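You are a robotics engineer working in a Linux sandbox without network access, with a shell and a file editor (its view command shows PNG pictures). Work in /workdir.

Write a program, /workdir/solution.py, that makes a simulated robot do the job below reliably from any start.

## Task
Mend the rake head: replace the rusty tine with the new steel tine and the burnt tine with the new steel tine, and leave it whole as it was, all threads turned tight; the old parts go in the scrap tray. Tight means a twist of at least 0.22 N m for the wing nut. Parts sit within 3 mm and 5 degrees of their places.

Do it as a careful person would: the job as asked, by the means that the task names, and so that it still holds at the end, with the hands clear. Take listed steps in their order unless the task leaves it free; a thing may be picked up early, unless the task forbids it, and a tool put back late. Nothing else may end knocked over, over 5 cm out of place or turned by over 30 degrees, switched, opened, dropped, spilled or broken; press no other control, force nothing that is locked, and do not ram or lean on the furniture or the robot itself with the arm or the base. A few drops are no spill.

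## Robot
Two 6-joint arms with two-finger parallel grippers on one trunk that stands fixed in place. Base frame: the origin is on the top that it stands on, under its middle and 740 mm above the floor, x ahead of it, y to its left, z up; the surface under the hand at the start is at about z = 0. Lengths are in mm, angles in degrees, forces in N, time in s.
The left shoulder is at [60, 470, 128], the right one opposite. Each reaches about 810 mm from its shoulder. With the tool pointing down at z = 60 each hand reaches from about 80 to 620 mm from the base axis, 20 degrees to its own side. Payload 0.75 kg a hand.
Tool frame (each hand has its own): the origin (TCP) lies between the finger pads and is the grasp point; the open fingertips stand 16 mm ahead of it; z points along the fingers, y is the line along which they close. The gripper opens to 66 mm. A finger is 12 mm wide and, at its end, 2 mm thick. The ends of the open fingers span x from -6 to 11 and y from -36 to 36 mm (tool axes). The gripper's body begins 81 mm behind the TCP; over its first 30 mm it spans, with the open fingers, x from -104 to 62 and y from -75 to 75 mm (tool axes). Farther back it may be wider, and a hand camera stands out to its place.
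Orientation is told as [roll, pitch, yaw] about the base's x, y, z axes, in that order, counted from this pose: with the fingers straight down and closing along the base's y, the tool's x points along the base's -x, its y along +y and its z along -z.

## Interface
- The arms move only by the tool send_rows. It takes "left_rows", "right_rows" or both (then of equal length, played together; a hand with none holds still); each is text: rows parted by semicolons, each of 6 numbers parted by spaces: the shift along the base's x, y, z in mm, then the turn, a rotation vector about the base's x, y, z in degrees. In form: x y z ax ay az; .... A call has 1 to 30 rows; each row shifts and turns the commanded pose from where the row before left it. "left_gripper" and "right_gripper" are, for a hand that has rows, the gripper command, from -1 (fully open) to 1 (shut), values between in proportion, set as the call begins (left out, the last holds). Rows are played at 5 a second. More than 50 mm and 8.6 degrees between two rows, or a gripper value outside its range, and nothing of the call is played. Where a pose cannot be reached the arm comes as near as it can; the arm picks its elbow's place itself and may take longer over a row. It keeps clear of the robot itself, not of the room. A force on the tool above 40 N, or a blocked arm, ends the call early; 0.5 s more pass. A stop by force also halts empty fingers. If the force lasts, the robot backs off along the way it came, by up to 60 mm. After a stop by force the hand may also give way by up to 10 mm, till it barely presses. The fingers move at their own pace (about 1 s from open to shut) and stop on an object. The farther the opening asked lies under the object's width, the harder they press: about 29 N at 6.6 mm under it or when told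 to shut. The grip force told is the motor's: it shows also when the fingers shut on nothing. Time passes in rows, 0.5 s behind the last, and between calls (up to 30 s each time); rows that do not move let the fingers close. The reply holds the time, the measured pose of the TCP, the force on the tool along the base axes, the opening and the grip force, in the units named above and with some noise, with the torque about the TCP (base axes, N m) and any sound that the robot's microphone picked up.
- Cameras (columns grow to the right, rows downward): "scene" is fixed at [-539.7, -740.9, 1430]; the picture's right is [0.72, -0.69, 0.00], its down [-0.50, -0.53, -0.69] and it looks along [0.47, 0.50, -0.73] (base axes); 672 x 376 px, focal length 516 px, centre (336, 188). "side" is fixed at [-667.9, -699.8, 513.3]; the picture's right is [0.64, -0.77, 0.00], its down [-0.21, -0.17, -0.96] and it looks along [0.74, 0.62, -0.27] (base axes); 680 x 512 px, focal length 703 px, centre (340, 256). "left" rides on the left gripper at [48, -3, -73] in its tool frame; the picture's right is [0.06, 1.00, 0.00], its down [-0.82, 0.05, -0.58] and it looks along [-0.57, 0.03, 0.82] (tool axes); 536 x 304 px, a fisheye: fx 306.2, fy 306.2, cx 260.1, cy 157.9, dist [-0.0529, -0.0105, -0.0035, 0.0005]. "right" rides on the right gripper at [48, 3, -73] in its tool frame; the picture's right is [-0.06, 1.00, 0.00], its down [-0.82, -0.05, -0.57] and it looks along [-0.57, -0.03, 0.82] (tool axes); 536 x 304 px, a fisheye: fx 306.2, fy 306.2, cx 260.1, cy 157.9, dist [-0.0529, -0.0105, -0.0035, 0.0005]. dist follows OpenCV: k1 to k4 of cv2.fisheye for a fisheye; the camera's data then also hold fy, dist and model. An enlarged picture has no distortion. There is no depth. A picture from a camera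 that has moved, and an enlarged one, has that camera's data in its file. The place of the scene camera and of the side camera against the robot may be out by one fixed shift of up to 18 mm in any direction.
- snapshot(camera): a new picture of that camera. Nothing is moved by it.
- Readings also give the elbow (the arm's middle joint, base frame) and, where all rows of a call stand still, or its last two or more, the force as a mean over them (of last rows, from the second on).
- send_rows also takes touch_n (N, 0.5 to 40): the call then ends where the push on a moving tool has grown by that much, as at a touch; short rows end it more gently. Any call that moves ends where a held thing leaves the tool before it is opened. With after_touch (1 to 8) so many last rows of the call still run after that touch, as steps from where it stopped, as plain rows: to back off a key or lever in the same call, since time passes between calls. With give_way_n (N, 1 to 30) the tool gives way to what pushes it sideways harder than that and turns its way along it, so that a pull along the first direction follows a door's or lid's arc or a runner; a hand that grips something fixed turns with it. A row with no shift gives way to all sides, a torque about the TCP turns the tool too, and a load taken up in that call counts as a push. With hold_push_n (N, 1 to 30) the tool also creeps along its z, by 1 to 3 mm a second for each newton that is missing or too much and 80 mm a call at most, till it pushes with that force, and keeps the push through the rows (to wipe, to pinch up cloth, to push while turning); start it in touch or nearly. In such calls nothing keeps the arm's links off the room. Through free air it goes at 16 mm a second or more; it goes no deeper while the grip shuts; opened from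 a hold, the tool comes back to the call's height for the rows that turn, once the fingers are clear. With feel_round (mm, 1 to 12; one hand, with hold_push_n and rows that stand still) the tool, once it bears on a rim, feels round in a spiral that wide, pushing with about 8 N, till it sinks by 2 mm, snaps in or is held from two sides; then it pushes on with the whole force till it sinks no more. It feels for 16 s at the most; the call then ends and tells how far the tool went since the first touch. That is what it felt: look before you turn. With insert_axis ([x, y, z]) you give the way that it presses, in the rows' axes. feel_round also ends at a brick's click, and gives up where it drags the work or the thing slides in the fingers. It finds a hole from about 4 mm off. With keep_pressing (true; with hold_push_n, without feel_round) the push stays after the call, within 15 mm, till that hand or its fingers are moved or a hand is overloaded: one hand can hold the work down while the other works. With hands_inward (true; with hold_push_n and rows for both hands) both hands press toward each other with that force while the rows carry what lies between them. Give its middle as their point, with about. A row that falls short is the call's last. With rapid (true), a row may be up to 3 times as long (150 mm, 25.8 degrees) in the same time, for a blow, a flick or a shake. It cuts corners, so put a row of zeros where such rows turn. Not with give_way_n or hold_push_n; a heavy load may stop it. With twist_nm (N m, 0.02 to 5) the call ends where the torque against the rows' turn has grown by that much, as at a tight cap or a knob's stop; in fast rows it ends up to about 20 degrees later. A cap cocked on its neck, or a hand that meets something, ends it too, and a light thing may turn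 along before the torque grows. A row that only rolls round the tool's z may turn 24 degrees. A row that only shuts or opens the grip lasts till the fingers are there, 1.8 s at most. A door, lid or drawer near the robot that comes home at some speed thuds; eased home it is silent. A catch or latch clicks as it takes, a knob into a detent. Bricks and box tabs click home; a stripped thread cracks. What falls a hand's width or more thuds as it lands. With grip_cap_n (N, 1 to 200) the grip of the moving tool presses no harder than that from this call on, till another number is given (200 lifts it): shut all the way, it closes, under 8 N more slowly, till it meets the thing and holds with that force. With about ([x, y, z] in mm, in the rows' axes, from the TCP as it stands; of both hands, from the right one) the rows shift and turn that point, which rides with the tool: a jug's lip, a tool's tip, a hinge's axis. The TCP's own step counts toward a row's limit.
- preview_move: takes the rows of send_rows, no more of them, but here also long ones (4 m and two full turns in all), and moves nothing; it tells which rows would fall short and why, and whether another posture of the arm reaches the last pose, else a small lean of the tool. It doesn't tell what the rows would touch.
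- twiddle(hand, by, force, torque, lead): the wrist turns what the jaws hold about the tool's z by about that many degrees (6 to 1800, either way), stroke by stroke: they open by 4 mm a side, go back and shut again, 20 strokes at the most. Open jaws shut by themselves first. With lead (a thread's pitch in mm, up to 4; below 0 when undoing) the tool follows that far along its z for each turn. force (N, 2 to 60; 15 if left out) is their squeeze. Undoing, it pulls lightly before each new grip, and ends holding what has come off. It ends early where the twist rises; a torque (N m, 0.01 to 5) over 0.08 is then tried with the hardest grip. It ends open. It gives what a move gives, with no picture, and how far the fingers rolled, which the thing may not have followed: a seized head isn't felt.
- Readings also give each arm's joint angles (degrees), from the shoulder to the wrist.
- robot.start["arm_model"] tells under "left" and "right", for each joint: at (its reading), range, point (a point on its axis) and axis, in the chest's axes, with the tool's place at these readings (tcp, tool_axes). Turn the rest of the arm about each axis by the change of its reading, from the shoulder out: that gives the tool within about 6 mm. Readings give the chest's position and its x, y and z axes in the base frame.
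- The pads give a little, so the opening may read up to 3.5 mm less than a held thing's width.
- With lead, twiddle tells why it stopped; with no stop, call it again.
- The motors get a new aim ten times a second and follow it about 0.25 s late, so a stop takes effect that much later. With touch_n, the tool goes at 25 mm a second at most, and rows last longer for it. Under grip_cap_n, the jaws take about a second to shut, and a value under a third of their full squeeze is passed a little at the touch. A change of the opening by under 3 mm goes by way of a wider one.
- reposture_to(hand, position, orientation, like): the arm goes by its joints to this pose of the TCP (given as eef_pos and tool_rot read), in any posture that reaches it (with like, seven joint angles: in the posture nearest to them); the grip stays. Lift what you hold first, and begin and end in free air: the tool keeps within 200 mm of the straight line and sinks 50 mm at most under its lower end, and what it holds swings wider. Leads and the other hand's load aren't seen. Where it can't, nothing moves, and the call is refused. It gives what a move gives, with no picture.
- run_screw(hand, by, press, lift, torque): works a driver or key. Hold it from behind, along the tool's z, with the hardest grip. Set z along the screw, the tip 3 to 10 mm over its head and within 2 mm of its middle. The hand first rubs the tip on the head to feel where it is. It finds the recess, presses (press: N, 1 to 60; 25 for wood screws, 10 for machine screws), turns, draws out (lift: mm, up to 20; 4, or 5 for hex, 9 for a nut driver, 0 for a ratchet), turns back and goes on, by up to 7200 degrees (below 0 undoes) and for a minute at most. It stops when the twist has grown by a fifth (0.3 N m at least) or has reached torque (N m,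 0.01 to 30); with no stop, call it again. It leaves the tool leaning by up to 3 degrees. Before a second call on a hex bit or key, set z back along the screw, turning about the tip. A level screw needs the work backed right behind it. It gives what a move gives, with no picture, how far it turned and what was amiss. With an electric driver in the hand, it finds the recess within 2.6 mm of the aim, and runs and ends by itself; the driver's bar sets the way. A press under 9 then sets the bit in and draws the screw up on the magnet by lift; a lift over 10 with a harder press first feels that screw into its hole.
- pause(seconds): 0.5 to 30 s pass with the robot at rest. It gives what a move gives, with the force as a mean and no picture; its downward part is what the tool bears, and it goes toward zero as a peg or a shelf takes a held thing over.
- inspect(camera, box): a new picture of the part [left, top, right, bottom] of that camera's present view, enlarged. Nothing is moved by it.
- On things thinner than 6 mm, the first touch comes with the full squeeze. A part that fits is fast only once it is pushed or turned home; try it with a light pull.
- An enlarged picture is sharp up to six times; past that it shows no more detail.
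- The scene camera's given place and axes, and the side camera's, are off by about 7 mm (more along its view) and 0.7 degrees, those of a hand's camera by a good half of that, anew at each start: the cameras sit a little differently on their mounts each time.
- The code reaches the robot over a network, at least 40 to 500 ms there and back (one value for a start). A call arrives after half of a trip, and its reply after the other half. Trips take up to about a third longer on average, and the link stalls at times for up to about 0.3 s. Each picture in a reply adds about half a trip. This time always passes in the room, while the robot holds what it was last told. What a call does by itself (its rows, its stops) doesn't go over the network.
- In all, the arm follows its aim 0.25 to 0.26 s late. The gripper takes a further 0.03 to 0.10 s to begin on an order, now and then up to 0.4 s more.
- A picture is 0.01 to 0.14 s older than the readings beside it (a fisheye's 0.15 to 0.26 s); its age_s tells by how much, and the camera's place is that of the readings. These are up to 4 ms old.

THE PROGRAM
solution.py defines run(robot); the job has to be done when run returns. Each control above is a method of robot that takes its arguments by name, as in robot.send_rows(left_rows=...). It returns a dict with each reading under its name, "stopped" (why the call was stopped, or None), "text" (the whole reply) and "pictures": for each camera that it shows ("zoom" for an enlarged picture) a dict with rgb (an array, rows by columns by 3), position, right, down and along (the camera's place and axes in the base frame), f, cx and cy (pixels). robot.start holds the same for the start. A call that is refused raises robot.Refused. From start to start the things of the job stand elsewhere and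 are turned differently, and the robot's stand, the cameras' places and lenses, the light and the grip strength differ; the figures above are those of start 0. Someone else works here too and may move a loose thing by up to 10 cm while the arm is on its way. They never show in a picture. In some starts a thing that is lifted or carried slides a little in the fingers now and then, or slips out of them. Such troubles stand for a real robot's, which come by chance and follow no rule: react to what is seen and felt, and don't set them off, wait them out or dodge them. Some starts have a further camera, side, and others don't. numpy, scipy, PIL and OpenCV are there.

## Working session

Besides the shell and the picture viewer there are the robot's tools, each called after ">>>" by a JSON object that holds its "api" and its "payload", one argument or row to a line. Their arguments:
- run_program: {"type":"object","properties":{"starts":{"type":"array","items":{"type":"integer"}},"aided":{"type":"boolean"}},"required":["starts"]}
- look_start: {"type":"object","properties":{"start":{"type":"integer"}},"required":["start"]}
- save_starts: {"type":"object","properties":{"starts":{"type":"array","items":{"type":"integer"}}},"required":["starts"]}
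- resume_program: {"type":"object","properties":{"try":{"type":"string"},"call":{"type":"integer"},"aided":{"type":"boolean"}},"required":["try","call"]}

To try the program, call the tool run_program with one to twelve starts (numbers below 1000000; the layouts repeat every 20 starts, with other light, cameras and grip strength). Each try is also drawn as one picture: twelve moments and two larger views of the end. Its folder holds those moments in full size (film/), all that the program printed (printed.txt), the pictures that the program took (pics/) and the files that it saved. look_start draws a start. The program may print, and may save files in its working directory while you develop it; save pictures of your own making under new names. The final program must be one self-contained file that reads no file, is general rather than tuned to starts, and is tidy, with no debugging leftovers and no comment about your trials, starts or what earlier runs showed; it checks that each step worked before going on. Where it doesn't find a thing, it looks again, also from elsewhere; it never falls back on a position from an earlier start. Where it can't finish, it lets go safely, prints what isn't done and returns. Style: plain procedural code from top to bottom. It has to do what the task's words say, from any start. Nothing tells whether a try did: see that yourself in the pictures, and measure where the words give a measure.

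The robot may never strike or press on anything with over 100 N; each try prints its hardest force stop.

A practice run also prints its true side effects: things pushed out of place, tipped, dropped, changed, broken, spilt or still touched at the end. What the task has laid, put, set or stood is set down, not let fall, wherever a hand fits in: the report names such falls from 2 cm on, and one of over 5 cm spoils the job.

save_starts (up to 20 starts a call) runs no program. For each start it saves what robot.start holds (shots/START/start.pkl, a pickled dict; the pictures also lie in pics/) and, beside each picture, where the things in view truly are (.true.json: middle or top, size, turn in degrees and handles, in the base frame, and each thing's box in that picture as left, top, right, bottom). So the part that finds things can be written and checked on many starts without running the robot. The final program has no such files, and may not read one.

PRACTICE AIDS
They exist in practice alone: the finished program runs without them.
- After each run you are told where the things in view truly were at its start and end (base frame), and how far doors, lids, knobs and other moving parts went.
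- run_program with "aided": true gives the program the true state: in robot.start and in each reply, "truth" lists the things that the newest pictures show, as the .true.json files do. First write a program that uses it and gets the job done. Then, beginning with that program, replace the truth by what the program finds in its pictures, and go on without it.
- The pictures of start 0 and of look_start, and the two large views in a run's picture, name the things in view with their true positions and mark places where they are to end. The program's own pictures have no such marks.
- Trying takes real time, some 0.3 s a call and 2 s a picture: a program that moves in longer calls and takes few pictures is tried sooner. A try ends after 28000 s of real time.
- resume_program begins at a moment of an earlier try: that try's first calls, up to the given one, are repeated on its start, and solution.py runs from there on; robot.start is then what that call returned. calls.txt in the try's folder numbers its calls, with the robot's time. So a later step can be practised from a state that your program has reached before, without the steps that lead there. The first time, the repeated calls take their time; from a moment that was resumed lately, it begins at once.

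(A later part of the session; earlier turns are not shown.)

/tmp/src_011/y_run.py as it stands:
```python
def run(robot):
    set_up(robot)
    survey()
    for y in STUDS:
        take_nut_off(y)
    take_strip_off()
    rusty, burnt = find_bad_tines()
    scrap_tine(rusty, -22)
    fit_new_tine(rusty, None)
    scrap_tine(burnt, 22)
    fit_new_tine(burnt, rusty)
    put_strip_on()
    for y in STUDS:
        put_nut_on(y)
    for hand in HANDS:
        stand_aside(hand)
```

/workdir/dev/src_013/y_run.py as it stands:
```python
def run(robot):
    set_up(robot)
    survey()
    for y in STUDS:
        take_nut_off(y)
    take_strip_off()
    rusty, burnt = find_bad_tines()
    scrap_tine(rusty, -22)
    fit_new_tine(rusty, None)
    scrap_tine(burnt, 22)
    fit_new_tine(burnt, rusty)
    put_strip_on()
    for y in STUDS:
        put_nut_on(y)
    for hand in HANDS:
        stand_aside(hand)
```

```bash
cd /workdir; ls; wc -l src/*.py; cat dev/build.sh; cat src/f_nuts.py
```

```text
__pycache__
dev
mont.py
pics
runs
shots
solution.py
src
src_bak16
src_bak17
src_bak18
src_bak19
src_bak22
src_bak23
src_bak24
src_bak25
src_bak26
src_bak27
start0
summ.py
    93 src/a_base.py
   135 src/a_shapes.py
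   194 src/b_model.py
   433 src/c_sight.py
   309 src/d_move.py
   310 src/e_bearings.py
   282 src/f_nuts.py
   169 src/g_strip.py
   293 src/h_tines.py
   106 src/y_run.py
  2324 total
#!/bin/bash
# build.sh final | build.sh dev [resume.pkl|-] [extra.py]
cd /workdir
cat src/[a-y]*.py > solution.py
if [ "$1" != final ]; then
  if [ -n "$2" ] && [ "$2" != - ]; then echo -e "\nRESUME = '$(realpath $2)'" >> solution.py; else echo -e "\nRESUME = None" >> solution.py; fi
  echo "TOP = '$(cat dev/top.txt)'.split()" >> solution.py
  [ -n "$3" ] && cat $3 >> solution.py
  cat dev/harness.py >> solution.py
fi
python3 -m py_compile solution.py && wc -l solution.py
# ---------------------------------------------------------------- the wing nuts

NUT_OPEN = 54   # the opening that clears the wings
NUT_GRIP = 21   # the TCP's height over the nut's foot
WING_TIPS = 14  # their height over it
THREAD = 8.4    # how far a nut rises before it is off the thread


def nut_grasps(nut):
    """The tool's poses with the jaws at a nut's wing tips, those most nearly along its axis first."""
    pose = pose_of(nut)
    place, point = apply(pose, UP * WING_TIPS), UP * (NUT_GRIP - WING_TIPS)
    if tilt_of(pose) > 45:
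        place[2], point = lowest(NUT, pose) + 8, PINCH
    grasps = [pointing_down(place + UP * lean / 16, yaw_of(pose) + flip, lean) @ frame(-point)
              for lean in ((0, 25, 50) if whereabouts(nut) == 'table' else [0]) for flip in (0, 180)]
    return sorted(grasps, key=lambda grasp: grasp[:3, 2] @ pose[:3, 2])


def nearest_nut_grasp(hand, nut, height=0):
    return backed(nearest_pose(hand, nut_grasps(nut)), height)


def nut_height(nut):
    return (inverse(pose_of('rake')) @ pose_of(nut))[2, 3] - NUT_SEAT


def see_nut(view, nut):
    """Finds a nut near its noted place, at any heading; on its stud it also tells the filter where the rake is."""
    start = pose_of(nut)
    guesses = [upright(start[:3, 3], yaw) @ frame(rotation=start[:3, :3]) for yaw in range(0, 180, 30)]
    if whereabouts(nut) != 'rake':
        return see(view, nut, guesses, [2.5, 2.5, 2, 3, 3, 10])
    pose = spot(view, NUT, guesses, [2.5, 2.5, 1.5, 0, 0, 10])
    if pose is not None:
        confirm(view, nut, (0, 0, 0), pose[:3, 3], 1.5)
        THING[nut]['pose'] = THING[nut]['pose'] @ upright((0, 0, 0), yaw_of(pose) - yaw_of(start))
    return pose is not None


def see_held_nut(view, nut):
    hand = view['hand']
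    guesses = [pose_of(hand) @ pose for pose in pitched(THING[nut]['pose'], WING_TIPS, (0, 15, -15, 30, -30, 45, -45))]
    require(holds(hand, NUT) and see(view, nut, guesses, [2, .7, 2.5, 2, 6, 6]), 'a wing nut does not show in the jaws')


def find_nut(nut):
    if whereabouts(nut) == 'lost':
        poses = [upright((0, nut[1], NUT_SEAT + height), yaw) for height in (8, 4, 0) for yaw in range(0, 180, 30)]
        find_again(nut, STEEL, [('rake', poses, -1)])
        loosen(nut, [0, 0, 1, 0, 0, 0])


def reach_round_nut(hand, nut, grasp):
    """Brings the open jaws from above to either side of a nut's wing tips."""
    stand_aside(other(hand))
    travel(hand, backed(grasp, 45), **jaws(NUT_OPEN, hand))
    expect(nut, see_nut(look(hand), nut), 'a wing nut is not where it was')
    settle({hand: nearest_nut_grasp(hand, nut, 28)}, tolerance=1.5)
    require(not move({hand: nearest_nut_grasp(hand, nut, 1)}, speed=7, free=True), 'a hand met something at a wing nut')
    centre_on_nut(hand, nut)


def centre_on_nut(hand, nut):
    loosen('rake', [.3, .3, .05, 0, 0, .05])
    expect(nut, see_nut(look(hand), nut), 'a wing nut does not show between the jaws')
    settle({hand: nearest_nut_grasp(hand, nut)}, tolerance=.7)


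def wrist_roll(hand, angles=None):
    """The last joint's angle, counted anticlockwise from above."""
    angles = ARM[hand]['angles'] if angles is None else angles
    return angles[5] * np.sign(kinematics(hand, angles)[1][5, 5])


def rolled_most_nearly(hand, poses, degrees):
    rolls = [(abs(wrist_roll(hand, angles) - degrees), k) for k, pose in enumerate(poses)
             if (angles := posture_for(hand, pose)) is not None]
    require(rolls, 'a stud is out of reach')
    return poses[min(rolls)[1]]


def reach_round_stud(hand, nut, way):
    """Brings the open jaws round a nut on its stud, with the wrist wound up for turning it that way."""
    reach_round_nut(hand, nut, rolled_most_nearly(hand, nut_grasps(nut), -60 * way))


def stroke(hand, nut, way, **options):
    """Grips a nut and turns it as far as the wrist's quarter turn that way; returns why that stopped early, or None."""
    send({hand: [relaxed(hand)]})
    before = wrist_roll(hand)
    stopped = roll(hand, way * max(90 - way * before, 5), 0, **options)
    turned = (wrist_roll(hand) - before) * (opening_of(hand) > 30)
    rise = np.clip(PITCH * turned / 360, -max(nut_height(nut), 0), max(THREAD + 1 - nut_height(nut), 0))
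    THING[nut]['pose'] = THING[nut]['pose'] @ upright(UP * rise, turned)
    loosen(nut, [0, 0, .15 if way > 0 else .4, 0, 0, 0])
    return stopped


def swing_back(hand, nut, way, look_again):
    """Opens the jaws, turns them back by half a turn if the wrist allows that, and centres them on the nut anew.

    Jaws that have slipped off the wing tips come down on the nut afresh.
    """
    if not holds(hand, NUT):
        grip(NUT_OPEN, hand)
        lift(35, hand)
        return reach_round_stud(hand, nut, way)
    roll(hand, -way * 180 * (way * wrist_roll(hand) > 20), NUT_OPEN)
    if look_again:
        centre_on_nut(hand, nut)
    else:
        settle({hand: nearest_nut_grasp(hand, nut)}, tolerance=1.8)


def unscrew(hand, nut):
    """Turns a nut off its stud and lifts it clear."""
    reach_round_stud(hand, nut, 1)
    risen = nut_height(nut)
    for count in range(1, 30):
        before = nut_height(nut)
        stroke(hand, nut, 1)
        risen += nut_height(nut) - before
        if holds(hand, NUT) and (risen > THREAD or nut_height(nut) > THREAD + .8) and lift_nut(hand, nut):
            return
        swing_back(hand, nut, 1, count in (1, 4, 8) or risen > THREAD - .7)
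    require(False, 'a wing nut does not come off')


def lift_nut(hand, nut):
    """Pulls lightly at a nut and lifts it if it is off the thread; else leaves the hand where it was."""
    start, pull = pose_of(hand), 3 + press_depth(hand)
    lift(pull, hand, speed=3)
    if pose_of(hand)[2, 3] - start[2, 3] < .4 * pull:
        move({hand: start}, speed=5)
        return False
    note(nut, NUT, hand, frame(UP * NUT_GRIP, DOWN))
    move({hand: raised(start, 32)}, speed=8)
    see_held_nut(look(hand), nut)
    return True


def standing_pose(nut, place, yaw):
    """The tool's pose that sets the nut in it on the table, as nearly upright as the hand may lean there."""
    held = THING[nut]['pose']
    tool = pointing_down((0, 0, 0), yaw, np.clip(pitch_of(held), -40, 45))
    return frame(place - [*(tool @ held)[:2, 3], lowest(NUT, tool @ held)]) @ tool


def park_nut(hand, nut):
    """Stands the nut in the hand on the table, or else lays it so that it can be taken from its top next."""
    stand_aside(other(hand))
    place, held = parking_place(hand, on_rake(nut[1], 0)), THING[nut]['pose']
    tools = [standing_pose(nut, place, yaw) for yaw in range(0, 360, 30)]
    if abs(pitch_of(held)) > 65:
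        regrasps = [pointing_down(place + UP * 20, heading(-(tool @ held)[:, 2]), 50) for tool in tools]
        tools = [tool for tool, regrasp in zip(tools, regrasps)
                 if best_pose(hand, [regrasp], clear=110) is not None and room_at(hand, regrasp, ()) > 10] or tools
    tool = best_pose(hand, tools)
    require(tool is not None, 'there is no room to put a wing nut down')
    travel(hand, raised(tool, 40))
    see_held_nut(look(hand), nut)
    tool = standing_pose(nut, place, yaw_of(tool))
    settle({hand: raised(tool, 14)}, tolerance=2)
    set_down({hand: tool})
    require(holds(hand, NUT), 'a wing nut has left the jaws')
    grip(NUT_OPEN, hand)
    put(nut, None, upright(pose_of(nut)[:3, 3] * [1, 1, 0], yaw_of(pose_of(nut))))
    lift(40, hand)
    expect(nut, see_nut(look(hand), nut) and tilt_of(pose_of(nut)) < 15, 'a wing nut does not stand where it was put')


def pick_up_nut(hand, nut):
    """Takes a loose nut, with this hand if that can be."""
    alike = 1 if tilt_of(pose_of(nut)) > 45 else 2
    hand, grasp = grasp_for(hand, nut, np.reshape(nut_grasps(nut), (-1, alike, 4, 4)), NUT_OPEN)
    reach_round_nut(hand, nut, grasp)
    close_on(hand, nut, inverse(nearest_nut_grasp(hand, nut)) @ pose_of(nut))
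    move({hand: backed(pose_of(hand), 45)})
    see_held_nut(look(hand), nut)


def take_nut_off(y):
    hand, nut = nearest_hand(on_rake(y, 0)), ('nut', y)
    find_nut(nut)
    if whereabouts(nut) == 'rake':
        unscrew(hand, nut)
    elif whereabouts(nut) == 'table':
        pick_up_nut(hand, nut)
    park_nut(whereabouts(nut), nut)


def slip_nut_over(hand, nut, y):
    """Brings the nut in the hand over a stud, lowers it onto the start of the thread and lets go."""
    above = on_rake(y, STUD_TOP + 24 + NUT_GRIP)
    stand_aside(other(hand))
    travel(hand, rolled_most_nearly(hand, [pointing_down(above, yaw) for yaw in range(0, 360, 15)], 90))
    see_held_nut(look(hand), nut)
    yaw, beside = yaw_of(pose_of(nut)), -13 * pose_of(hand)[:3, 0] * [1, 1, 0]
    at = lambda height, shift=0: {hand: carried_to(hand, nut, upright(on_rake(y, STUD_TOP + height) + shift, yaw))}
    foot = lambda: in_hand(hand, nut)[:3, 3]
    settle(at(10, beside), foot(), 2)
    view = look(hand)
    see_held_nut(view, nut)
    require(anchor(view, 'rake', STUD, (0, y, STUD_TOP), NUT_SEAT), 'a stud does not show')
    settle(at(9), foot(), 1.5)
    settle(at(4.5), foot(), .5)
    feel_down(plumb(at(-5)), [hand])
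    for degrees in (-30, 30, 0):
        see_held_nut(look(hand), nut)
        offset = pose_of(nut)[:3, 3] - on_rake(y, STUD_TOP)
        if offset[2] < -3 and norm(offset[:2]) < 3.5 and tilt_of(pose_of(nut)) < 10:
            grip(NUT_OPEN, hand)
            seated = upright((0, y, NUT_SEAT + 8), yaw_of(pose_of(nut)) - yaw_of(pose_of('rake')))
            return note(nut, NUT, 'rake', seated, [0, 0, 1, 0, 0, 0])
        roll(hand, degrees, 0)
    require(False, 'a wing nut does not go onto its stud')


def twist_of(hand):
    return reading_of(hand, 'wrist_torque')[2]


def tighten(hand):
    """Turns on by small steps while the twist rises; returns whether it came safely over what the task asks."""
    twists = [0, 0]
    reached = lambda: max(np.mean(twists[-3:]), twists[-1] - .06)
    while holds(hand, NUT) and reached() < .31 and max(.02 * len(twists) - .07, max(twists) - .12) < max(twists[-2:]):
        roll(hand, -3, 0)
        twists.append(twist_of(hand) - np.median(ARM[hand]['idle_twists']))
    fingers_clear = pose_of(hand)[2, 3] > on_rake(0, NUT_SEAT)[2] + 17
    return fingers_clear and reached() > .29


def run_down(hand, nut):
    """Turns a nut down its stud and tightens it; returns whether it came tight."""
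    near = False
    for count in range(1, 26):
        near = near or nut_height(nut) < 1.7
        care = dict(pace=8, twist_nm=.13) if near else dict(twist_nm=.3)
        stopped = stroke(hand, nut, -1, press=(press_depth(hand) + 2) * (nut_height(nut) > 6.5), **care)
        if stopped and tighten(hand):
            return True
        if stopped or not holds(hand, NUT):
            near = True
        elif not near:
            ARM[hand]['idle_twists'].append(twist_of(hand))
        swing_back(hand, nut, -1, count % 3 == 1 or near)
    return False


def sits_true(nut):
    """Whether a nut is held by both wing tips and nearly along the fingers."""
    held = THING[nut]['pose']
    return tilt_of(held) > 165 and abs(held[1, 2]) < .08 and held[2, 3] > NUT_GRIP - 3.5


def put_nut_on(y):
    """Gets a nut tight on its stud, from wherever it is."""
    hand, nut = nearest_hand(on_rake(y, 0)), ('nut', y)
    find_nut(nut)
    if whereabouts(nut) == 'table':
        pick_up_nut(hand, nut)
    if whereabouts(nut) in HANDS and not sits_true(nut):
        park_nut(whereabouts(nut), nut)
        pick_up_nut(hand, nut)
    if whereabouts(nut) in HANDS:
        hand = whereabouts(nut)
        slip_nut_over(hand, nut, y)
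        centre_on_nut(hand, nut)
    else:
        reach_round_stud(hand, nut, -1)
    tight = run_down(hand, nut)
    grip(NUT_OPEN, hand)
    lift(35, hand)
    expect(nut, see_nut(look(hand), nut), 'a wing nut does not show on its stud')
    stuck = nut_height(nut) > 3.5
    if stuck:
        unscrew(hand, nut)
    require(tight and not stuck, 'a wing nut did not come tight on its stud')
```

```bash
cd /workdir; cat src/h_tines.py src/y_run.py
```

```text
# ---------------------------------------------------------------- the tines

TINE_OPEN = 28
TINE_RISE = TINE_LENGTH - HEAD_HEIGHT  # how far a seated tine rises before its tip is out
NECK = 5                               # how far below its top a tine is held
BLOCK_HEADS = [(x, y, 127) for x in (-25, 25) for y in (-28, 28)]
BLOCK_TOP = 72


def tine_yaw(hand):
    """The heading with the fingers on either side of the row of studs, and the camera toward the shoulder."""
    return yaw_of(pose_of('rake')) - 90 * side_of(hand)


def tine_grasp(hand, head, lean):
    return pointing_down(head - UP * (5.5 - lean / 16), tine_yaw(hand), lean) @ frame(-PINCH)


def lean_at(hand, y):
    """The least lean with which a hand reaches high enough to draw a tine through a hole of the rake."""
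    top = on_rake(y, STRIP_SEAT + TINE_RISE + 16)
    return next((lean for lean in range(0, 46, 2) if posture_for(hand, tine_grasp(hand, top, lean)) is not None), 90)


def head_colours():
    """Takes picture after picture; once all heads have shown clear of the fingers, yields each one's colour in its steepest view."""
    steepest, colours = dict.fromkeys(TINE_HOLES, .75), {}
    disc = np.array([[(x, y, 0) for x in range(-3, 4)] for y in range(-3, 4)])
    for across in (100, 20, 170, 60, 135):
        for hand in HANDS:
            view = look_down_on(hand, on_rake(across * side_of(hand), 0) + (20, 0, 0), 250)
            clear = beside_fingers(view)
            for y in TINE_HOLES:
                pixels = project(view, on_rake(y, STRIP_SEAT) + disc)
                steepness = unit(view['pose'][:3, 3] - on_rake(y, STRIP_SEAT))[2]
                if sample(clear, pixels).min() > .5 and steepness > steepest[y]:
                    steepest[y], colours[y] = steepness, np.median(sample(view['rgb'], pixels), (0, 1))
            if len(colours) == len(TINE_HOLES):
                yield np.array([colours[y] for y in TINE_HOLES])


def find_bad_tines():
    """Notes the one rusty tine and the one burnt tine; returns their holes."""
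    for colours in head_colours():
        brightness, redness = colours.mean(1), chroma(colours) @ (1, -1)
        red = redness > np.median(redness) + .6
        dark = ~red & (brightness < .55 * np.median(brightness))
        if red.sum() == dark.sum() == 1:
            rusty, burnt = TINE_HOLES[red.argmax()], TINE_HOLES[dark.argmax()]
            note('rusty tine', TINE, 'rake', frame((0, rusty, STRIP_SEAT)))
            note('burnt tine', TINE, 'rake', frame((0, burnt, STRIP_SEAT)))
            return rusty, burnt
    require(False, 'the bad tines cannot be told from the good')


def see_held_tine(hand, name, floor=-1):
    """Finds how a tine hangs in the jaws; returns the picture. A slant that takes its tip out of view is kept as noted."""
    view, before = take(hand, apply(pose_of(hand), PINCH + UP * 35), 200), THING[name]['pose']
    swings = [*np.arange(-16, 25, 8) - pitch_of(before)] + [0] * int(not -20 < pitch_of(before) < 45)
    guesses = [pose_of(hand) @ pose for pose in pitched(before, -NECK, swings)]
    require(holds(hand, TINE) and see(view, name, guesses, [1.2, .4, 1.8, .8, 2.5, 0], floor, 1), 'a tine does not show in the jaws')
    held = THING[name]['pose']
    if 20 < pitch_of(held) < pitch_of(before):
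        THING[name]['pose'] = pitched(held, -NECK, [pitch_of(before) - pitch_of(held)])[0]
    return view


def see_standing_tine(view, name):
    """A tine may lean in the block; in the rake it stands true and tells the filter where that is."""
    if whereabouts(name) == 'rake':
        return anchor(view, name, TINE, (0, 0, 0), BEAM_TOP - 1)
    return see(view, name, [pose_of(name)], [2, 2, 0, 2.5, 2.5, 0], BLOCK_TOP)


def see_lying_tine(view, name, spread=2.5):
    pose = pose_of(name)
    return see(view, name, [pose @ frame(UP * shift) for shift in (0, -spread * 2, spread * 2)], [spread] * 3 + [3, 3, 0])


def find_tine(name):
    if whereabouts(name) == 'lost':
        seats = [('rake', [frame((0, y, STRIP_SEAT))], BEAM_TOP - 1) for y in TINE_HOLES]
        seats += [('block', [frame(head)], BLOCK_TOP) for head in BLOCK_HEADS]
        find_again(name, {'rusty tine': RUST, 'burnt tine': SOOT}.get(name, STEEL), seats)


def choose_new_tine(hand, name):
    """Notes one of the tines that stand in the block."""
    loosen('block', [2, 2, 0, 0, 0, 1])
    view = look_down_on(hand, pose_of('block')[:3, 3], 235)
    if view['share'].get('block', 0) < .45:
        require(any(find_block(view) for view in views_round(pose_of('block')[:3, 3])), 'the new tines are not to be seen')
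        view = look_down_on(hand, pose_of('block')[:3, 3], 235)
    pose = spot(view, TINE, [pose_of('block') @ frame(head) for head in BLOCK_HEADS], [2.5, 2.5, 0, 2.5, 2.5, 0], BLOCK_TOP)
    note(name, TINE, 'block', frame() if pose is None else inverse(pose_of('block')) @ pose)
    expect(name, pose is not None, 'there is no new tine in the block')


def draw_tine(hand, name, lean):
    """Grips the head of a standing tine and draws it straight up out of its hole."""
    require(lean < 90, 'a tine is out of reach')
    grasp, in_rake = lambda: tine_grasp(hand, pose_of(name)[:3, 3], lean), whereabouts(name) == 'rake'
    stand_aside(other(hand))
    travel(hand, raised(grasp(), 45), **jaws(TINE_OPEN, hand))
    seen = see_standing_tine(look(hand), name)
    settle({hand: raised(grasp(), 18)}, PINCH, 1.2)
    expect(name, see_standing_tine(look(hand), name) or seen, 'a tine is not where it was')
    require(not move({hand: grasp()}, speed=6, free=True), 'a hand met something at a tine')
    settle({hand: grasp()}, PINCH, .8)
    close_on(hand, name, inverse(grasp()) @ upright(pose_of(name)[:3, 3], tine_yaw(hand)))
    goal = raised(pose_of(hand), TINE_RISE + 14 if in_rake else 55)
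    for _ in range(3):
        if pose_of(hand)[2, 3] < goal[2, 3] - 5:
            move({hand: goal}, speed=7)
    require(holds(hand, TINE) and pose_of(hand)[2, 3] > goal[2, 3] - 8, 'a tine does not come out')
    if in_rake:
        loosen('rake', [.5, .5, .05, 0, 0, .1])
        move({hand: frame(pose_of('rake')[:3, 0] * -70) @ goal})


def lying_grasps(name):
    neck, way = apply(pose_of(name), -UP * NECK) + UP, heading(pose_of(name)[:, 2])
    return [pointing_down(neck, way + flip, lean) @ frame(-PINCH) for lean in LEANS for flip in (0, 180)]


def pick_up_tine(hand, name):
    """Takes a lying tine by its head, with this hand if that can be."""
    hand, first = grasp_for(hand, name, np.reshape(lying_grasps(name), (-1, 2, 4, 4)), TINE_OPEN)
    grasp = lambda height: backed(nearest_pose(hand, lying_grasps(name)), height)
    stand_aside(other(hand))
    travel(hand, backed(first, 60))
    for height in (24, 7):
        expect(name, see_lying_tine(look(hand), name), 'a tine is not where it lay')
        settle({hand: grasp(height)}, PINCH, 1)
    move({hand: grasp(0)}, speed=3)
    pitch = pitch_of(inverse(grasp(0)) @ pose_of(name))
    close_on(hand, name, frame(PINCH, rot((0, pitch, 0)) @ DOWN) @ frame(UP * NECK))
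    move({hand: backed(pose_of(hand), 110)}, speed=10)
    see_held_tine(hand, name)


def straighten_tine(hand, name, lean):
    """Pushes a tine's shaft against the side of the beam, till it has turned in the jaws and is upright at this lean."""
    held = THING[name]['pose']
    slant, pivot = np.clip(pitch_of(held) - lean, -35, 35), apply(held, -UP * NECK)
    ways = [[pose_of('rake') @ pointing_down((side * away, y, BEAM_TOP + 38), 90 - 90 * side * np.sign(slant), lean + more) @ frame(-pivot)
             for away, more in ((115, slant), (25, slant), (19, 0), (60, 0))]
            for side, across in ((-1, 100), (-1, 60), (1, 140)) for y in (across, -across)]
    ways = [way for way in ways if all(posture_for(hand, raised(pose, 20)) is not None for pose in way)]
    start = best_pose(hand, [way[0] for way in ways])
    require(start is not None, 'there is no way to set a tine straight')
    travel(hand, start)
    move(*[{hand: pose} for pose in next(way for way in ways if way[0] is start)[1:]], speed=7)
    THING[name]['pose'] = pitched(held, -NECK, [lean - pitch_of(held)])[0]
    lift(50, hand)
    see_held_tine(hand, name)


def arc_down(name, place):
    """The upright tool's poses in which a tine, its tip on a surface, turns in the jaws till it lies along a place's x."""
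    held, length = THING[name]['pose'], TINE_LENGTH - NECK
    way = -1 if pitch_of(held) < -10 else 1
    return [place @ frame((length * np.sin(slant) - 52 * way, 0, length * np.cos(slant)), DOWN) @ frame(-apply(held, -UP * NECK))
            for slant in np.linspace(np.clip(pitch_of(held), -86, 86), 86 * way, 9) * RAD]


def bring_tine_over(hand, name, places, leave_out=()):
    """Takes the tine in the hand to the best of some places for laying it down; returns that and a picture from there."""
    ends = [raised(arc_down(name, place)[-1], 110) for place in places]
    end = best_pose(hand, ends, leave_out)
    require(end is not None, 'there is no way to lay a tine down')
    place = next(place for place, pose in zip(places, ends) if pose is end)
    travel(hand, raised(arc_down(name, place)[0], 55))
    view = look(hand)
    see_held_tine(hand, name)
    return place, view


def lay_tine_down(hand, name, place):
    """Stands the tine's tip on the surface, lowers its head and lets go; returns a picture from above."""
    arc = arc_down(name, place)
    require(not move({hand: raised(arc[0], 12)}, free=True), 'a tine was stopped on its way')
    move({hand: raised(arc[0], -press_depth(hand))}, speed=3)
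    offset = np.clip(pose_of(hand)[2, 3] - arc[0][2, 3], -4, 6) - 1
    move(*[{hand: raised(pose, offset)} for pose in arc[1:]], speed=7)
    require(holds(hand, TINE), 'a tine has left the jaws')
    head = apply(pose_of(name), -UP * NECK)
    way = np.sign((head - place[:3, 3]) @ place[:3, 0])
    grip(TINE_OPEN, hand)
    put(name, None, frame((*head[:2], place[2, 3] + 6.7), place[:3, :3] @ rot((0, 87.5 * way, 0))) @ frame(UP * NECK))
    lift(60, hand)
    return look_down_on(hand, place[:3, 3], 200)


def lay_tine_aside(hand, name):
    place = parking_place(hand, pose_of(hand)[:3, 3])
    place = bring_tine_over(hand, name, [upright(place, yaw) for yaw in (90, -90)])[0]
    expect(name, see_lying_tine(lay_tine_down(hand, name, place), name, 4), 'a tine does not lie where it was put')


def fetch_tine(hand, name, lean):
    """Gets a tine from wherever it is into this hand, or if need be into the other; returns which."""
    if whereabouts(name) in ('rake', 'block'):
        draw_tine(hand, name, lean_at(hand, THING[name]['pose'][1, 3]) if whereabouts(name) == 'rake' else lean)
    if whereabouts(name) == 'table':
        pick_up_tine(hand, name)
    if abs(pitch_of(THING[name]['pose'])) > 100:
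        lay_tine_aside(whereabouts(name), name)
        pick_up_tine(hand, name)
    return whereabouts(name)


def see_tray():
    """Finds the tray anew; if it is not where it was thought to be, a second look from right above it follows."""
    for _ in range(2):
        before = pose_of('tray')[:3, 3]
        require(any(map(find_tray, views_round(before))), 'the scrap tray is not to be seen')
        if norm(pose_of('tray')[:3, 3] - before) < 15:
            break


def tray_in_place(view, least):
    rim = [(x, y, 16) for x in range(-64, 65, 4) for y in range(-68, 69, 4) if max(abs(x), abs(y) - 4) > 52]
    return share_in(view, RED, apply(pose_of('tray'), rim)) > least


def in_tray(name):
    ends = apply(inverse(pose_of('tray')) @ pose_of(name), [(0, 0, 0), (0, 0, -TINE_LENGTH)])
    return whereabouts(name) in ('table', 'tray') and np.abs(ends[:, :2]).max() < 80 and ends[:, 2].max() < 30


def scrap_tine(name, y, aside):
    """Lays the old tine of a hole in the scrap tray, so far aside from its middle."""
    see_tray()
    find_tine(name)
    if not in_tray(name):
        hand = nearest_hand(pose_of('tray')[:3, 3])
        if fetch_tine(hand, name, 0) != hand:  # the other hand passes it on by way of its hole
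            insert_tine(other(hand), name, y)
            fetch_tine(hand, name, 0)
        see_held_tine(hand, name)
        places = [pose_of('tray') @ upright((aside, 0, TRAY_FLOOR), yaw) for yaw in (90, -90)]
        place, view = bring_tine_over(hand, name, places, ['tray'])
        require(tray_in_place(view, .84), 'the scrap tray is not where it was')
        view = lay_tine_down(hand, name, place)
        expect(name, tray_in_place(view, .7) and see_lying_tine(view, name, 4) and in_tray(name), 'an old tine does not lie in the tray')
    put(name, 'tray', pose_of(name))


def insert_tine(hand, name, y):
    """Threads the tine in the hand through a hole of the rake, seats it and lets go."""
    at = lambda x, rise: {hand: carried_to(hand, name, upright(apply(pose_of('rake'), (x, y, STRIP_SEAT + rise)), tine_yaw(hand)))}
    tip = lambda: apply(THING[name]['pose'], -UP * TINE_LENGTH)
    swung = lambda held: abs(pitch_of(THING[name]['pose']) - pitch_of(held))
    stand_aside(other(hand))
    if pitch_of(THING[name]['pose']) > 22 or posture_for(hand, at(0, TINE_RISE + 13)[hand]) is None:
        straighten_tine(hand, name, lean_at(hand, y) + 2)
    travel(hand, at(-55, TINE_RISE + 13)[hand])
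    for _ in range(5):
        require(not move(at(-11, TINE_RISE + 12), free=True), 'a new tine was stopped on its way')
        look(hand)
        before = THING[name]['pose']
        view = see_held_tine(hand, name)
        if swung(before) > 3:
            continue
        require(anchor(view, 'rake', BEAM_HOLE, (0, y, BEAM_TOP)), 'the empty hole does not show')
        settle(at(0, TINE_RISE + 5), tip(), .6)
        move(plumb(at(0, TINE_RISE - 9 - press_depth(hand))), speed=3)
        before, sunk = THING[name]['pose'], apply(pose_of(hand), tip()) - on_rake(y, BEAM_TOP)
        see_held_tine(hand, name, BEAM_TOP)
        if sunk[2] < -5 and norm(sunk[:2]) < 4 and swung(before) < 15:
            THING[name]['pose'] = before
            break
        lift(25, hand, speed=6)
    else:
        require(False, 'a new tine does not go into its hole')
    move(at(0, -press_depth(hand)), speed=7)
    require(holds(hand, TINE) and pose_of(name)[2, 3] < on_rake(y, STRIP_SEAT + 8)[2], 'a new tine does not go home')
    grip(TINE_OPEN, hand)
    note(name, TINE, 'rake', frame((0, y, STRIP_SEAT)))
    lift(45, hand)
    expect(name, see_standing_tine(look(hand), name), 'a new tine does not show in its hole')


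def fit_tine(hand, name, y):
    """Puts a new tine into a hole of the rake."""
    if name not in THING:
        choose_new_tine(hand, name)
    find_tine(name)
    if whereabouts(name) != 'rake' or THING[name]['pose'][1, 3] != y:
        insert_tine(fetch_tine(hand, name, lean_at(hand, y)), name, y)


# ---------------------------------------------------------------- the job

def laden(hand):
    """Whether the jaws are shut on something thicker than a stud."""
    return gripping(hand) and opening_of(hand) > 8.5


def back_off(hand):
    if pose_of(hand)[2, 3] < 185 and route(hand, [raised(pose_of(hand), 35)], 7):
        lift(35, hand, speed=7)
    rise_clear(hand)


def regain_footing():
    """After a trouble: notes what has left the jaws, lets go of what is not being carried, and backs off."""
    for hand in HANDS:
        unsettle(hand, 2)
    if 'left end' in THING:
        if all(holds(hand, STRIP_END) for hand in HANDS):
            return
        note('strip', STRIP, None, carried_strip())
        lose('strip')
        for hand in HANDS:
            if holds(hand, STRIP_END):
                move({hand: raised(pose_of(hand), STRIP_GRIP - pose_of(hand)[2, 3])}, speed=5, touch_n=12)
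        let_go_of_strip()
    for hand in HANDS:
        for name in carried_by(hand):
            if laden(hand):
                back_off(hand)
            if not holds(hand, THING[name]['shape']):
                if laden(hand):
                    lower_and_release(hand)
                lose(name)
        if not carried_by(hand):
            grip(np.clip(opening_of(hand) + 16, TINE_OPEN, 66), hand)
            back_off(hand)
        realign(hand)


def attempt(step, *arguments):
    """Runs a step; after a trouble it is taken up again from the state that things are in then."""
    for tries in range(10):
        try:
            if tries:
                regain_footing()
            return step(*arguments)
        except Exception as trouble:
            complaint = str(trouble)
            print('trouble:', complaint)
    raise RuntimeError(complaint)


def empty_hands():
    regain_footing()
    if 'left end' in THING:
        lay_strip_down()
    for hand in HANDS:
        for name in carried_by(hand):
            (park_nut if THING[name]['shape'] is NUT else lay_tine_aside)(hand, name)


def withdraw():
    grip(66, *HANDS)
    for hand in HANDS:
        stand_aside(hand)


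def mend(to_do):
    """Does the job, and strikes each of its stages off the list when that is done."""
    attempt(survey)
    for y in STUDS:
        attempt(take_nut_off, y)
    attempt(take_strip_off)
    rusty, burnt = attempt(find_bad_tines)
    hand = nearest_hand(pose_of('block')[:3, 3])

    attempt(scrap_tine, 'rusty tine', rusty, 22)
    attempt(fit_tine, hand, 'first new tine', rusty)
    to_do.pop(0)

    attempt(scrap_tine, 'burnt tine', burnt, -22)
    if lean_at(hand, burnt) <= 14:
        attempt(fit_tine, hand, 'second new tine', burnt)
    else:  # the hand at the block is too far from this hole, so the other one passes the first tine on
        attempt(fit_tine, other(hand), 'first new tine', burnt)
        attempt(fit_tine, hand, 'second new tine', rusty)
    to_do.pop(0)

    attempt(put_strip_on)
    to_do.pop(0)
    for y in STUDS + STUDS[1::-1]:  # the last nut may ease the others, so these are tried once more
        attempt(put_nut_on, y)
    to_do.pop(0)


def run(robot):
    to_do = ['replacing the rusty tine', 'replacing the burnt tine', 'putting the keeper strip back', 'tightening the wing nuts']
    set_up(robot)
    with suppress(RuntimeError):
        mend(to_do)
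    with suppress(RuntimeError):
        attempt(empty_hands)
    with suppress(RuntimeError):
        attempt(withdraw)
    print('Not done: %s.' % ', '.join(to_do) if to_do else 'The rake head is mended.')
```

```bash
cd /workdir; cat src/a_base.py src/d_move.py
```

```text
"""Mends the rake head: wing nuts off, keeper strip off, two tines changed, strip on, nuts tight.

Lengths are in mm, angles in degrees, poses are 4 x 4 matrices in the base frame. One Kalman filter
holds the errors of the joint readings, the cameras' mounts and the poses of all things. It is fed
by the edges that the hand cameras see, and every move is made in its corrected coordinates.
"""
from contextlib import suppress

import cv2
import numpy as np
from scipy.linalg import block_diag
from scipy.ndimage import gaussian_filter1d
from scipy.spatial.transform import Rotation

HANDS = ('left', 'right')
JOINTS = [0, 1, 3, 4, 5, 6]
RAD = np.pi / 180
UP = np.array([0., 0., 1.])
DOWN = np.diag([-1., 1., -1.])

WORLD = {}  # the robot, its last reading, and the filter's state and covariance
ARM = {}    # for each hand: its model, angles, commanded pose and friction
THING = {}  # for each thing: its shape, what carries it, its pose on that, its slot in the state


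# ---------------------------------------------------------------- geometry

def rot(vector):
    return cv2.Rodrigues(np.asarray(vector, float) * RAD)[0]


def rotvec(rotation):
    return Rotation.from_matrix(rotation).as_rotvec(degrees=True)


def frame(position=(0, 0, 0), rotation=np.eye(3)):
    pose = np.eye(4)
    pose[:3, :3], pose[:3, 3] = rotation, position
    return pose


def apply(pose, points):
    return np.asarray(points, float) @ pose[:3, :3].T + pose[:3, 3]


def inverse(pose):
    return frame(-pose[:3, 3] @ pose[:3, :3], pose[:3, :3].T)


def skew(v):
    return np.array([[0, -v[2], v[1]], [v[2], 0, -v[0]], [-v[1], v[0], 0]])


def norm(vectors):
    return np.linalg.norm(vectors, axis=-1)


def unit(vectors):
    return vectors / (norm(vectors)[..., None] + 1e-9)


def squared_up(rotation):
    u, _, v = np.linalg.svd(rotation)
    return u @ v


def yaw_of(pose):
    """The heading of a pose, read from its y axis so that it suits things and hands alike."""
    return np.arctan2(-pose[0, 1], pose[1, 1]) / RAD


def tilt_of(pose):
    return np.arccos(np.clip(pose[2, 2], -1, 1)) / RAD


def upright(position, yaw=0.):
    return frame(position, rot(UP * yaw))


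def raised(pose, height):
    return frame(UP * height) @ pose


def backed(pose, distance):
    """A pose of the tool, drawn back along its fingers."""
    return pose @ frame(-UP * distance)


def gap(pose, goal):
    """The shift and the turn that lead from a pose to a goal."""
    return np.r_[goal[:3, 3] - pose[:3, 3], rotvec(goal[:3, :3] @ pose[:3, :3].T)]


# ---------------------------------------------------------------- moving

def send(plans, **options):
    """Plays a list of commanded poses for each hand in the plans; returns why that stopped early, or None.

    After a stop the robot aims so that each arm, sagging as it does, stays where it is.
    """
    jumps = {hand: gap(ARM[hand]['command'], poses[0]) for hand, poses in plans.items()}
    count = int(max(max(norm(jump[:3]) / 48, norm(jump[3:]) / 8.4) for jump in jumps.values())) + 1
    plans = {hand: [frame(ARM[hand]['command'][:3, 3] + jump[:3] * f, rot(jump[3:] * f) @ ARM[hand]['command'][:3, :3])
                    for f in np.arange(1, count) / count] + plans[hand] for hand, jump in jumps.items()}
    for first in range(0, max(map(len, plans.values())), 30):
        parts = {hand: poses[first:first + 30] for hand, poses in plans.items()}
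        rows = {hand + '_rows': '; '.join(' '.join('%.3f' % value for value in gap(a, b))
                                          for a, b in zip([ARM[hand]['command']] + part, part))
                for hand, part in parts.items()}
        reading = WORLD['robot'].send_rows(**rows, **options)
        take_reading(reading)
        stopped = reading['stopped'] or ('out of reach' if 'out of reach' in reading['text'] else None)
        for hand, part in parts.items():
            angles = ARM[hand]['angles']
            ARM[hand]['command'] = kinematics(hand, angles + friction(hand, angles)[0])[0] if stopped else part[-1]
            ARM[hand]['friction_cov'] += np.diag(np.square(FRICTION_DRIFT)) * (100 if stopped else 1)
        if stopped:
            return stopped
    return None


def true_angles(hand):
    return ARM[hand]['angles'] + joint_errors(hand, ARM[hand]['angles'])


def lag_of(hand):
    """How far each joint stands behind its command."""
    arm = ARM[hand]
    aim = angles_for(hand, arm['command'], arm['angles'])
    return np.zeros(6) if aim is None else aim - arm['angles']


def sag_terms(hand, angles):
    pose, twists = kinematics(hand, angles)
    shifts = np.linalg.inv(jacobian(twists, pose[:3, 3]))[:, :3]
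    return np.hstack([np.eye(6), np.diag(levers(hand, angles)), shifts.clip(-.6, .6)])


def friction(hand, angles):
    """Each joint's sag at these angles and its dead band, as learnt from the moves so far."""
    return sag_terms(hand, angles) @ ARM[hand]['friction'][6:], ARM[hand]['friction'][:6].clip(.05)


def learn_friction(hand, way):
    """Learns from the lag of the joints that last turned a known way, or that lag more than was thought possible."""
    arm, lag = ARM[hand], lag_of(hand)
    sag, band = friction(hand, arm['angles'])
    way = np.where(way == 0, np.sign(lag - sag) * (np.abs(lag - sag) > band), way)
    terms, cov = np.hstack([np.diag(way), sag_terms(hand, arm['angles'])])[way != 0], arm['friction_cov']
    noise = np.diag(np.square([.08, .12, .15, .12, .15, .15])[way != 0])
    gain = cov @ terms.T @ np.linalg.inv(terms @ cov @ terms.T + noise)
    arm['friction'] = arm['friction'] + gain @ (lag[way != 0] - terms @ arm['friction']).clip(-1, 1)
    arm['friction_cov'] = cov - gain @ terms @ cov


def realign(hand):
    """Begins afresh with an arm's friction, and sets the robot's aim to one that is known and leaves the arm where it is."""
    arm, robot = ARM[hand], WORLD['robot']
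    arm.update(friction=np.array(FRICTION_GUESS, float), friction_cov=np.diag(np.square(FRICTION_SPREAD)))
    aim = kinematics(hand, arm['angles'] + friction(hand, arm['angles'])[0])[0]
    orientation = Rotation.from_matrix(aim[:3, :3] @ DOWN).as_euler('xyz', degrees=True)
    with suppress(robot.Refused):
        take_reading(robot.reposture_to(hand=hand, position=aim[:3, 3].tolist(), orientation=orientation.tolist(),
                                        like=reading_of(hand, 'joint angles')))
        arm['command'] = aim


def commands(hand, path):
    """The poses to command for a path of true angles, each joint led by its friction; and how each ends up turning."""
    angles, true = ARM[hand]['angles'], true_angles(hand)
    sag, band = friction(hand, angles)
    most = 1 + np.maximum(1, .35 / band)
    ahead, error = ((lag_of(hand) - sag) / band).clip(-most, most), joint_errors(hand, true)
    poses, last, run = [], angles, np.zeros(6)
    for target in path:
        target = angles + target - true - joint_errors(hand, target) + error
        way = np.sign(target - last) * (np.abs(target - last) > .015)
        ahead = np.where((way != 0) & (ahead * way < .7), way * .95, ahead)
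        run = np.where(run * way < 0, 0, run) + target - last
        poses.append(kinematics(hand, target + friction(hand, target)[0] + band * ahead)[0])
        last = target
    return poses + poses[-1:], np.sign(run) * (np.abs(run) > 1)


def follow(paths, free=False, **options):
    """Takes each hand's joints along its path of true angles; in free air that teaches their friction."""
    count, plans, ways = max(3, *map(len, paths.values())), {}, {}
    before = {hand: ARM[hand]['angles'] for hand in paths}
    for hand, path in paths.items():
        knots = np.linspace(0, len(path), count + 1)[1:]
        even = [np.interp(knots, range(len(path) + 1), joint) for joint in np.transpose([true_angles(hand), *path])]
        plans[hand], ways[hand] = commands(hand, np.transpose(even))
    stopped = send(plans, **options)
    if free and any(reading_of(hand, 'force')[2] > 14 for hand in paths):
        stopped = stopped or 'a hand bears on something'
    for hand in paths if free and not stopped else ():
        moved = ARM[hand]['angles'] - before[hand]
        learn_friction(hand, np.sign(moved) * (np.abs(moved) > .08) if count == 3 else ways[hand])
    return stopped


def relaxed(hand):
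    """The command under which the large joints neither push nor pull."""
    angles = ARM[hand]['angles']
    return kinematics(hand, angles + np.r_[friction(hand, angles)[0][:3], lag_of(hand)[3:]])[0]


def press_depth(hand):
    """How far a hand may aim beyond a surface to bear on it lightly: the nearer its shoulder, the stiffer it is."""
    return min(8, 1.5 + 4 * (norm((pose_of(hand)[:3, 3] - ARM[hand]['points'][0])[:2]) / 430) ** 3)


def jaws(opening, *hands):
    return {hand + '_gripper': 1 - opening / 33 for hand in hands}


def grip(opening, *hands):
    """Eases the arms, then opens or shuts their hands."""
    send({hand: [relaxed(hand)] for hand in hands})
    send({hand: [ARM[hand]['command']] for hand in hands}, **jaws(opening, *hands))


def within_limits(hand, angles):
    if angles is None:
        return False
    low, high = ARM[hand]['limits'].T
    read = angles - WORLD['state'][ARM[hand]['slot']][6:12]
    return bool(np.all((read > low + [3, 3, 25, 3, 3, 3]) & (read < high - 3)))


def posture_for(hand, goal):
    """The joint angles, elbow up, at which a hand reaches a pose, or None."""
    arm = ARM[hand]
    seed = np.array([0, 15, 85, 0, 80, 0.])
    ahead, wanted = (point - arm['points'][0] for point in (kinematics(hand, seed)[0][:3, 3], goal[:3, 3]))
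    seed[0] = (np.arctan2(wanted[1], wanted[0]) - np.arctan2(ahead[1], ahead[0])) / RAD * arm['axes'][0, 2]
    seed[5] = gap(kinematics(hand, seed)[0], goal)[3:] @ kinematics(hand, seed)[1][3:, 5]
    angles = angles_for(hand, goal, seed)
    angles = None if angles is None else (angles + 180) % 360 - 180
    return angles if within_limits(hand, angles) else None


def straight(hand, angles, goal, speed):
    """The joint angles along a straight line to a goal, rolling the way that the wrist allows, or None."""
    start = kinematics(hand, angles)[0]
    across = np.cross(start[:3, 2], goal[:3, 2])
    swing = unit(across) * np.arctan2(norm(across), start[:3, 2] @ goal[:3, 2]) / RAD
    short, shift = rotvec(start[:3, :3].T @ rot(-swing) @ goal[:3, :3])[2], goal[:3, 3] - start[:3, 3]
    for roll in (short, short - 360 * np.sign(short)):
        path, count = [angles], int(max(norm(shift) / speed, np.hypot(norm(swing), roll) / 6.5)) + 1
        for f in np.arange(1, count + 1) / count:
            pose = frame(start[:3, 3] + shift * f, rot(swing * f) @ start[:3, :3] @ rot(UP * roll * f))
            path.append(angles_for(hand, pose, path[-1]))
            if not within_limits(hand, path[-1]):
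                break
        else:
            return path[1:]
    return None


def route(hand, goals, speed):
    path = [true_angles(hand)]
    for goal in goals:
        leg = straight(hand, path[-1], goal, speed)
        if leg is None:
            return None
        path += leg
    return path[1:]


def require(condition, complaint):
    if not condition:
        raise RuntimeError(complaint)


def move(*goals, speed=12, **options):
    """Moves hands in straight lines; each goal holds a true pose for each of them. Returns why it stopped, or None."""
    paths = {hand: route(hand, [goal[hand] for goal in goals], speed) for hand in goals[0]}
    require(all(paths.values()), 'a hand cannot reach its goal')
    return follow(paths, **options)


def lift(height, *hands, speed=12):
    return move({hand: raised(pose_of(hand), height) for hand in hands}, speed=speed)


def correction(hand, goal, point, tolerance):
    """The angles that bring a point of the tool to where it is in the goal, by the wrist if that will do; or None."""
    angles = true_angles(hand)
    pose, twists = kinematics(hand, angles)
    error = np.r_[apply(goal, point) - apply(pose, point), gap(pose, goal)[3:]]
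    if norm(error[:2]) < tolerance and abs(error[2]) < 1 + tolerance and norm(error[3:5]) < 1 + tolerance and abs(error[5]) < max(1.2, 2 * tolerance):
        return None
    step = np.zeros(6)
    joints, rows = ([3, 4, 5], [0, 1, 5]) if abs(error[2]) < .8 + tolerance else ([1, 3, 4, 5], [0, 1, 2, 5])
    effect = jacobian(twists, apply(pose, point))
    step[joints] = np.linalg.solve(effect[np.ix_(rows, joints)], error[rows])
    if norm((error - effect @ step)[3:5]) < 1.2 and norm(error[:3]) < 8 and abs(error[5]) < 15:
        return [angles + step]
    path = route(hand, [goal], 12)
    require(path, 'a hand cannot reach its goal')
    return path


def settle(goals, point=(0, 0, 0), tolerance=.6):
    """Brings each hand exactly to its goal, as judged at a point of the tool."""
    for _ in range(6):
        paths = {hand: path for hand, goal in goals.items() if (path := correction(hand, goal, point, tolerance))}
        if not paths:
            break
        require(not follow(paths, free=True), 'a hand met something')


def set_down(goals):
    """Lowers hands till what they hold has just reached the table."""
    for _ in range(3):
        if move({hand: raised(goal, -1) for hand, goal in goals.items()}, speed=4) or all(
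                pose_of(hand)[2, 3] < goal[2, 3] + 2.5 or reading_of(hand, 'force')[2] > 8 for hand, goal in goals.items()):
            break


def plumb(goals):
    """The poses right below the hands at the heights of their goals, which keeps what settling has gained."""
    return {hand: raised(pose_of(hand), goal[2, 3] - pose_of(hand)[2, 3]) for hand, goal in goals.items()}


def feel_down(goals, pressing):
    """Lowers the pressing hands to their goals, bearing lightly; returns whether they got there.

    While they are held up, all the hands feel round in widening circles.
    """
    short = lambda hand: pose_of(hand)[2, 3] - goals[hand][2, 3]
    radius = 0
    for _ in range(18):
        most = max(map(short, pressing))
        if most < 1.5 or radius > 7:
            break
        aims = {hand: raised(goal, (max(short(hand) - 1.5, 0) - press_depth(hand)) * (hand in pressing)) for hand, goal in goals.items()}
        circle = [rot(UP * angle)[0] * radius for angle in range(0, 361, 30)] if radius else []
        if move(*[{hand: frame(shift) @ aim for hand, aim in aims.items()} for shift in circle + [UP * 0]], speed=3):
            break
        radius = 0 if max(map(short, pressing)) < most - 1.5 else max(radius + .8, 1.8)
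    return most < 1.5


def load_of(hand):
    """Points on a hand and on what it carries, in the tool's frame."""
    into = inverse(pose_of(hand))
    return np.vstack([apply(into @ pose_of(name), thing['shape']['hull']) for name, thing in THING.items()
                      if carrier_of(name) == hand and len(thing['shape']['hull'])])


def obstacles(hand, leave_out=()):
    return solids([name for name in THING if carrier_of(name) == hand] + list(leave_out)).values()


def rise_clear(hand):
    """Lifts a hand straight up, as far as it reaches, till it and its load are clear of all things."""
    load, bodies = load_of(hand), obstacles(hand)
    for _ in range(9):
        if distance_to(bodies, apply(pose_of(hand), load)).min() < 8 and route(hand, [raised(pose_of(hand), 15)], 7):
            lift(15, hand, speed=7)


def resting_pose(hand):
    """A place high up on a hand's own side, out of the other's way."""
    return frame((260, 340 * side_of(hand), 290), DOWN)


def travel(hand, goal, speed=35, **options):
    """Takes a hand through free air to a goal, by the simplest way that keeps clear of all things."""
    start, load, bodies = pose_of(hand), load_of(hand), obstacles(hand)
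    margin = min(20, *(distance_to(bodies, apply(pose, load)).min() - 1.5 for pose in (start, goal)))
    stay, back, home, ways = frame(), frame((-80, 0, 0)), frame((30, 110 * side_of(hand), 0)), []
    at_least = lambda pose, height: raised(pose, max(0, height - pose[2, 3]))
    for first, last in ((stay, stay), (back, stay), (stay, back), (home, stay), (stay, home), (back, back), (home, home)):
        for height in (0, 170, 210, 250, 300):
            leave, arrive = at_least(start, height), at_least(goal, height)
            ways.append([start, leave, first @ leave, last @ arrive, arrive, goal])
    ways += [[start, leave, resting_pose(hand), arrive, goal]
             for leave in (at_least(start, 210), start, back @ start) for arrive in (at_least(goal, 210), goal, back @ goal)]
    best = (-1, None)
    for way in ways:
        path = route(hand, [b for a, b in zip(way, way[1:-1]) if norm(gap(a, b)) > 1] + [goal], speed)
        if path:
            poses = [kinematics(hand, a + (b - a) * f)[0] for a, b in zip(path, path[1:]) for f in (0, .5)] + [goal]
            best = max(best, (min(distance_to(bodies, apply(pose, load)).min() for pose in poses), path), key=lambda b: b[0])
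            if best[0] >= margin:
                break
    room, path = best
    require(path and room >= min(margin, 5), 'the %s hand has no free way' % hand)
    require(not follow({hand: path}, free=True, **options), 'the %s hand was stopped on its way' % hand)


def roll(hand, degrees, opening, press=0, pace=23, **options):
    """Sets the jaws, then turns the last joint alone, anticlockwise from above, while aiming so much lower."""
    start, count = ARM[hand]['command'], int(abs(degrees) / pace) + 1
    poses = [start @ frame(rotation=rot(-UP * degrees * f)) for f in np.linspace(0, 1, count + 1)]
    pressed = [start, *(raised(pose, -press) for pose in poses), poses[-1]]
    return send({hand: pressed if press else poses}, **jaws(opening, hand), **options)
```

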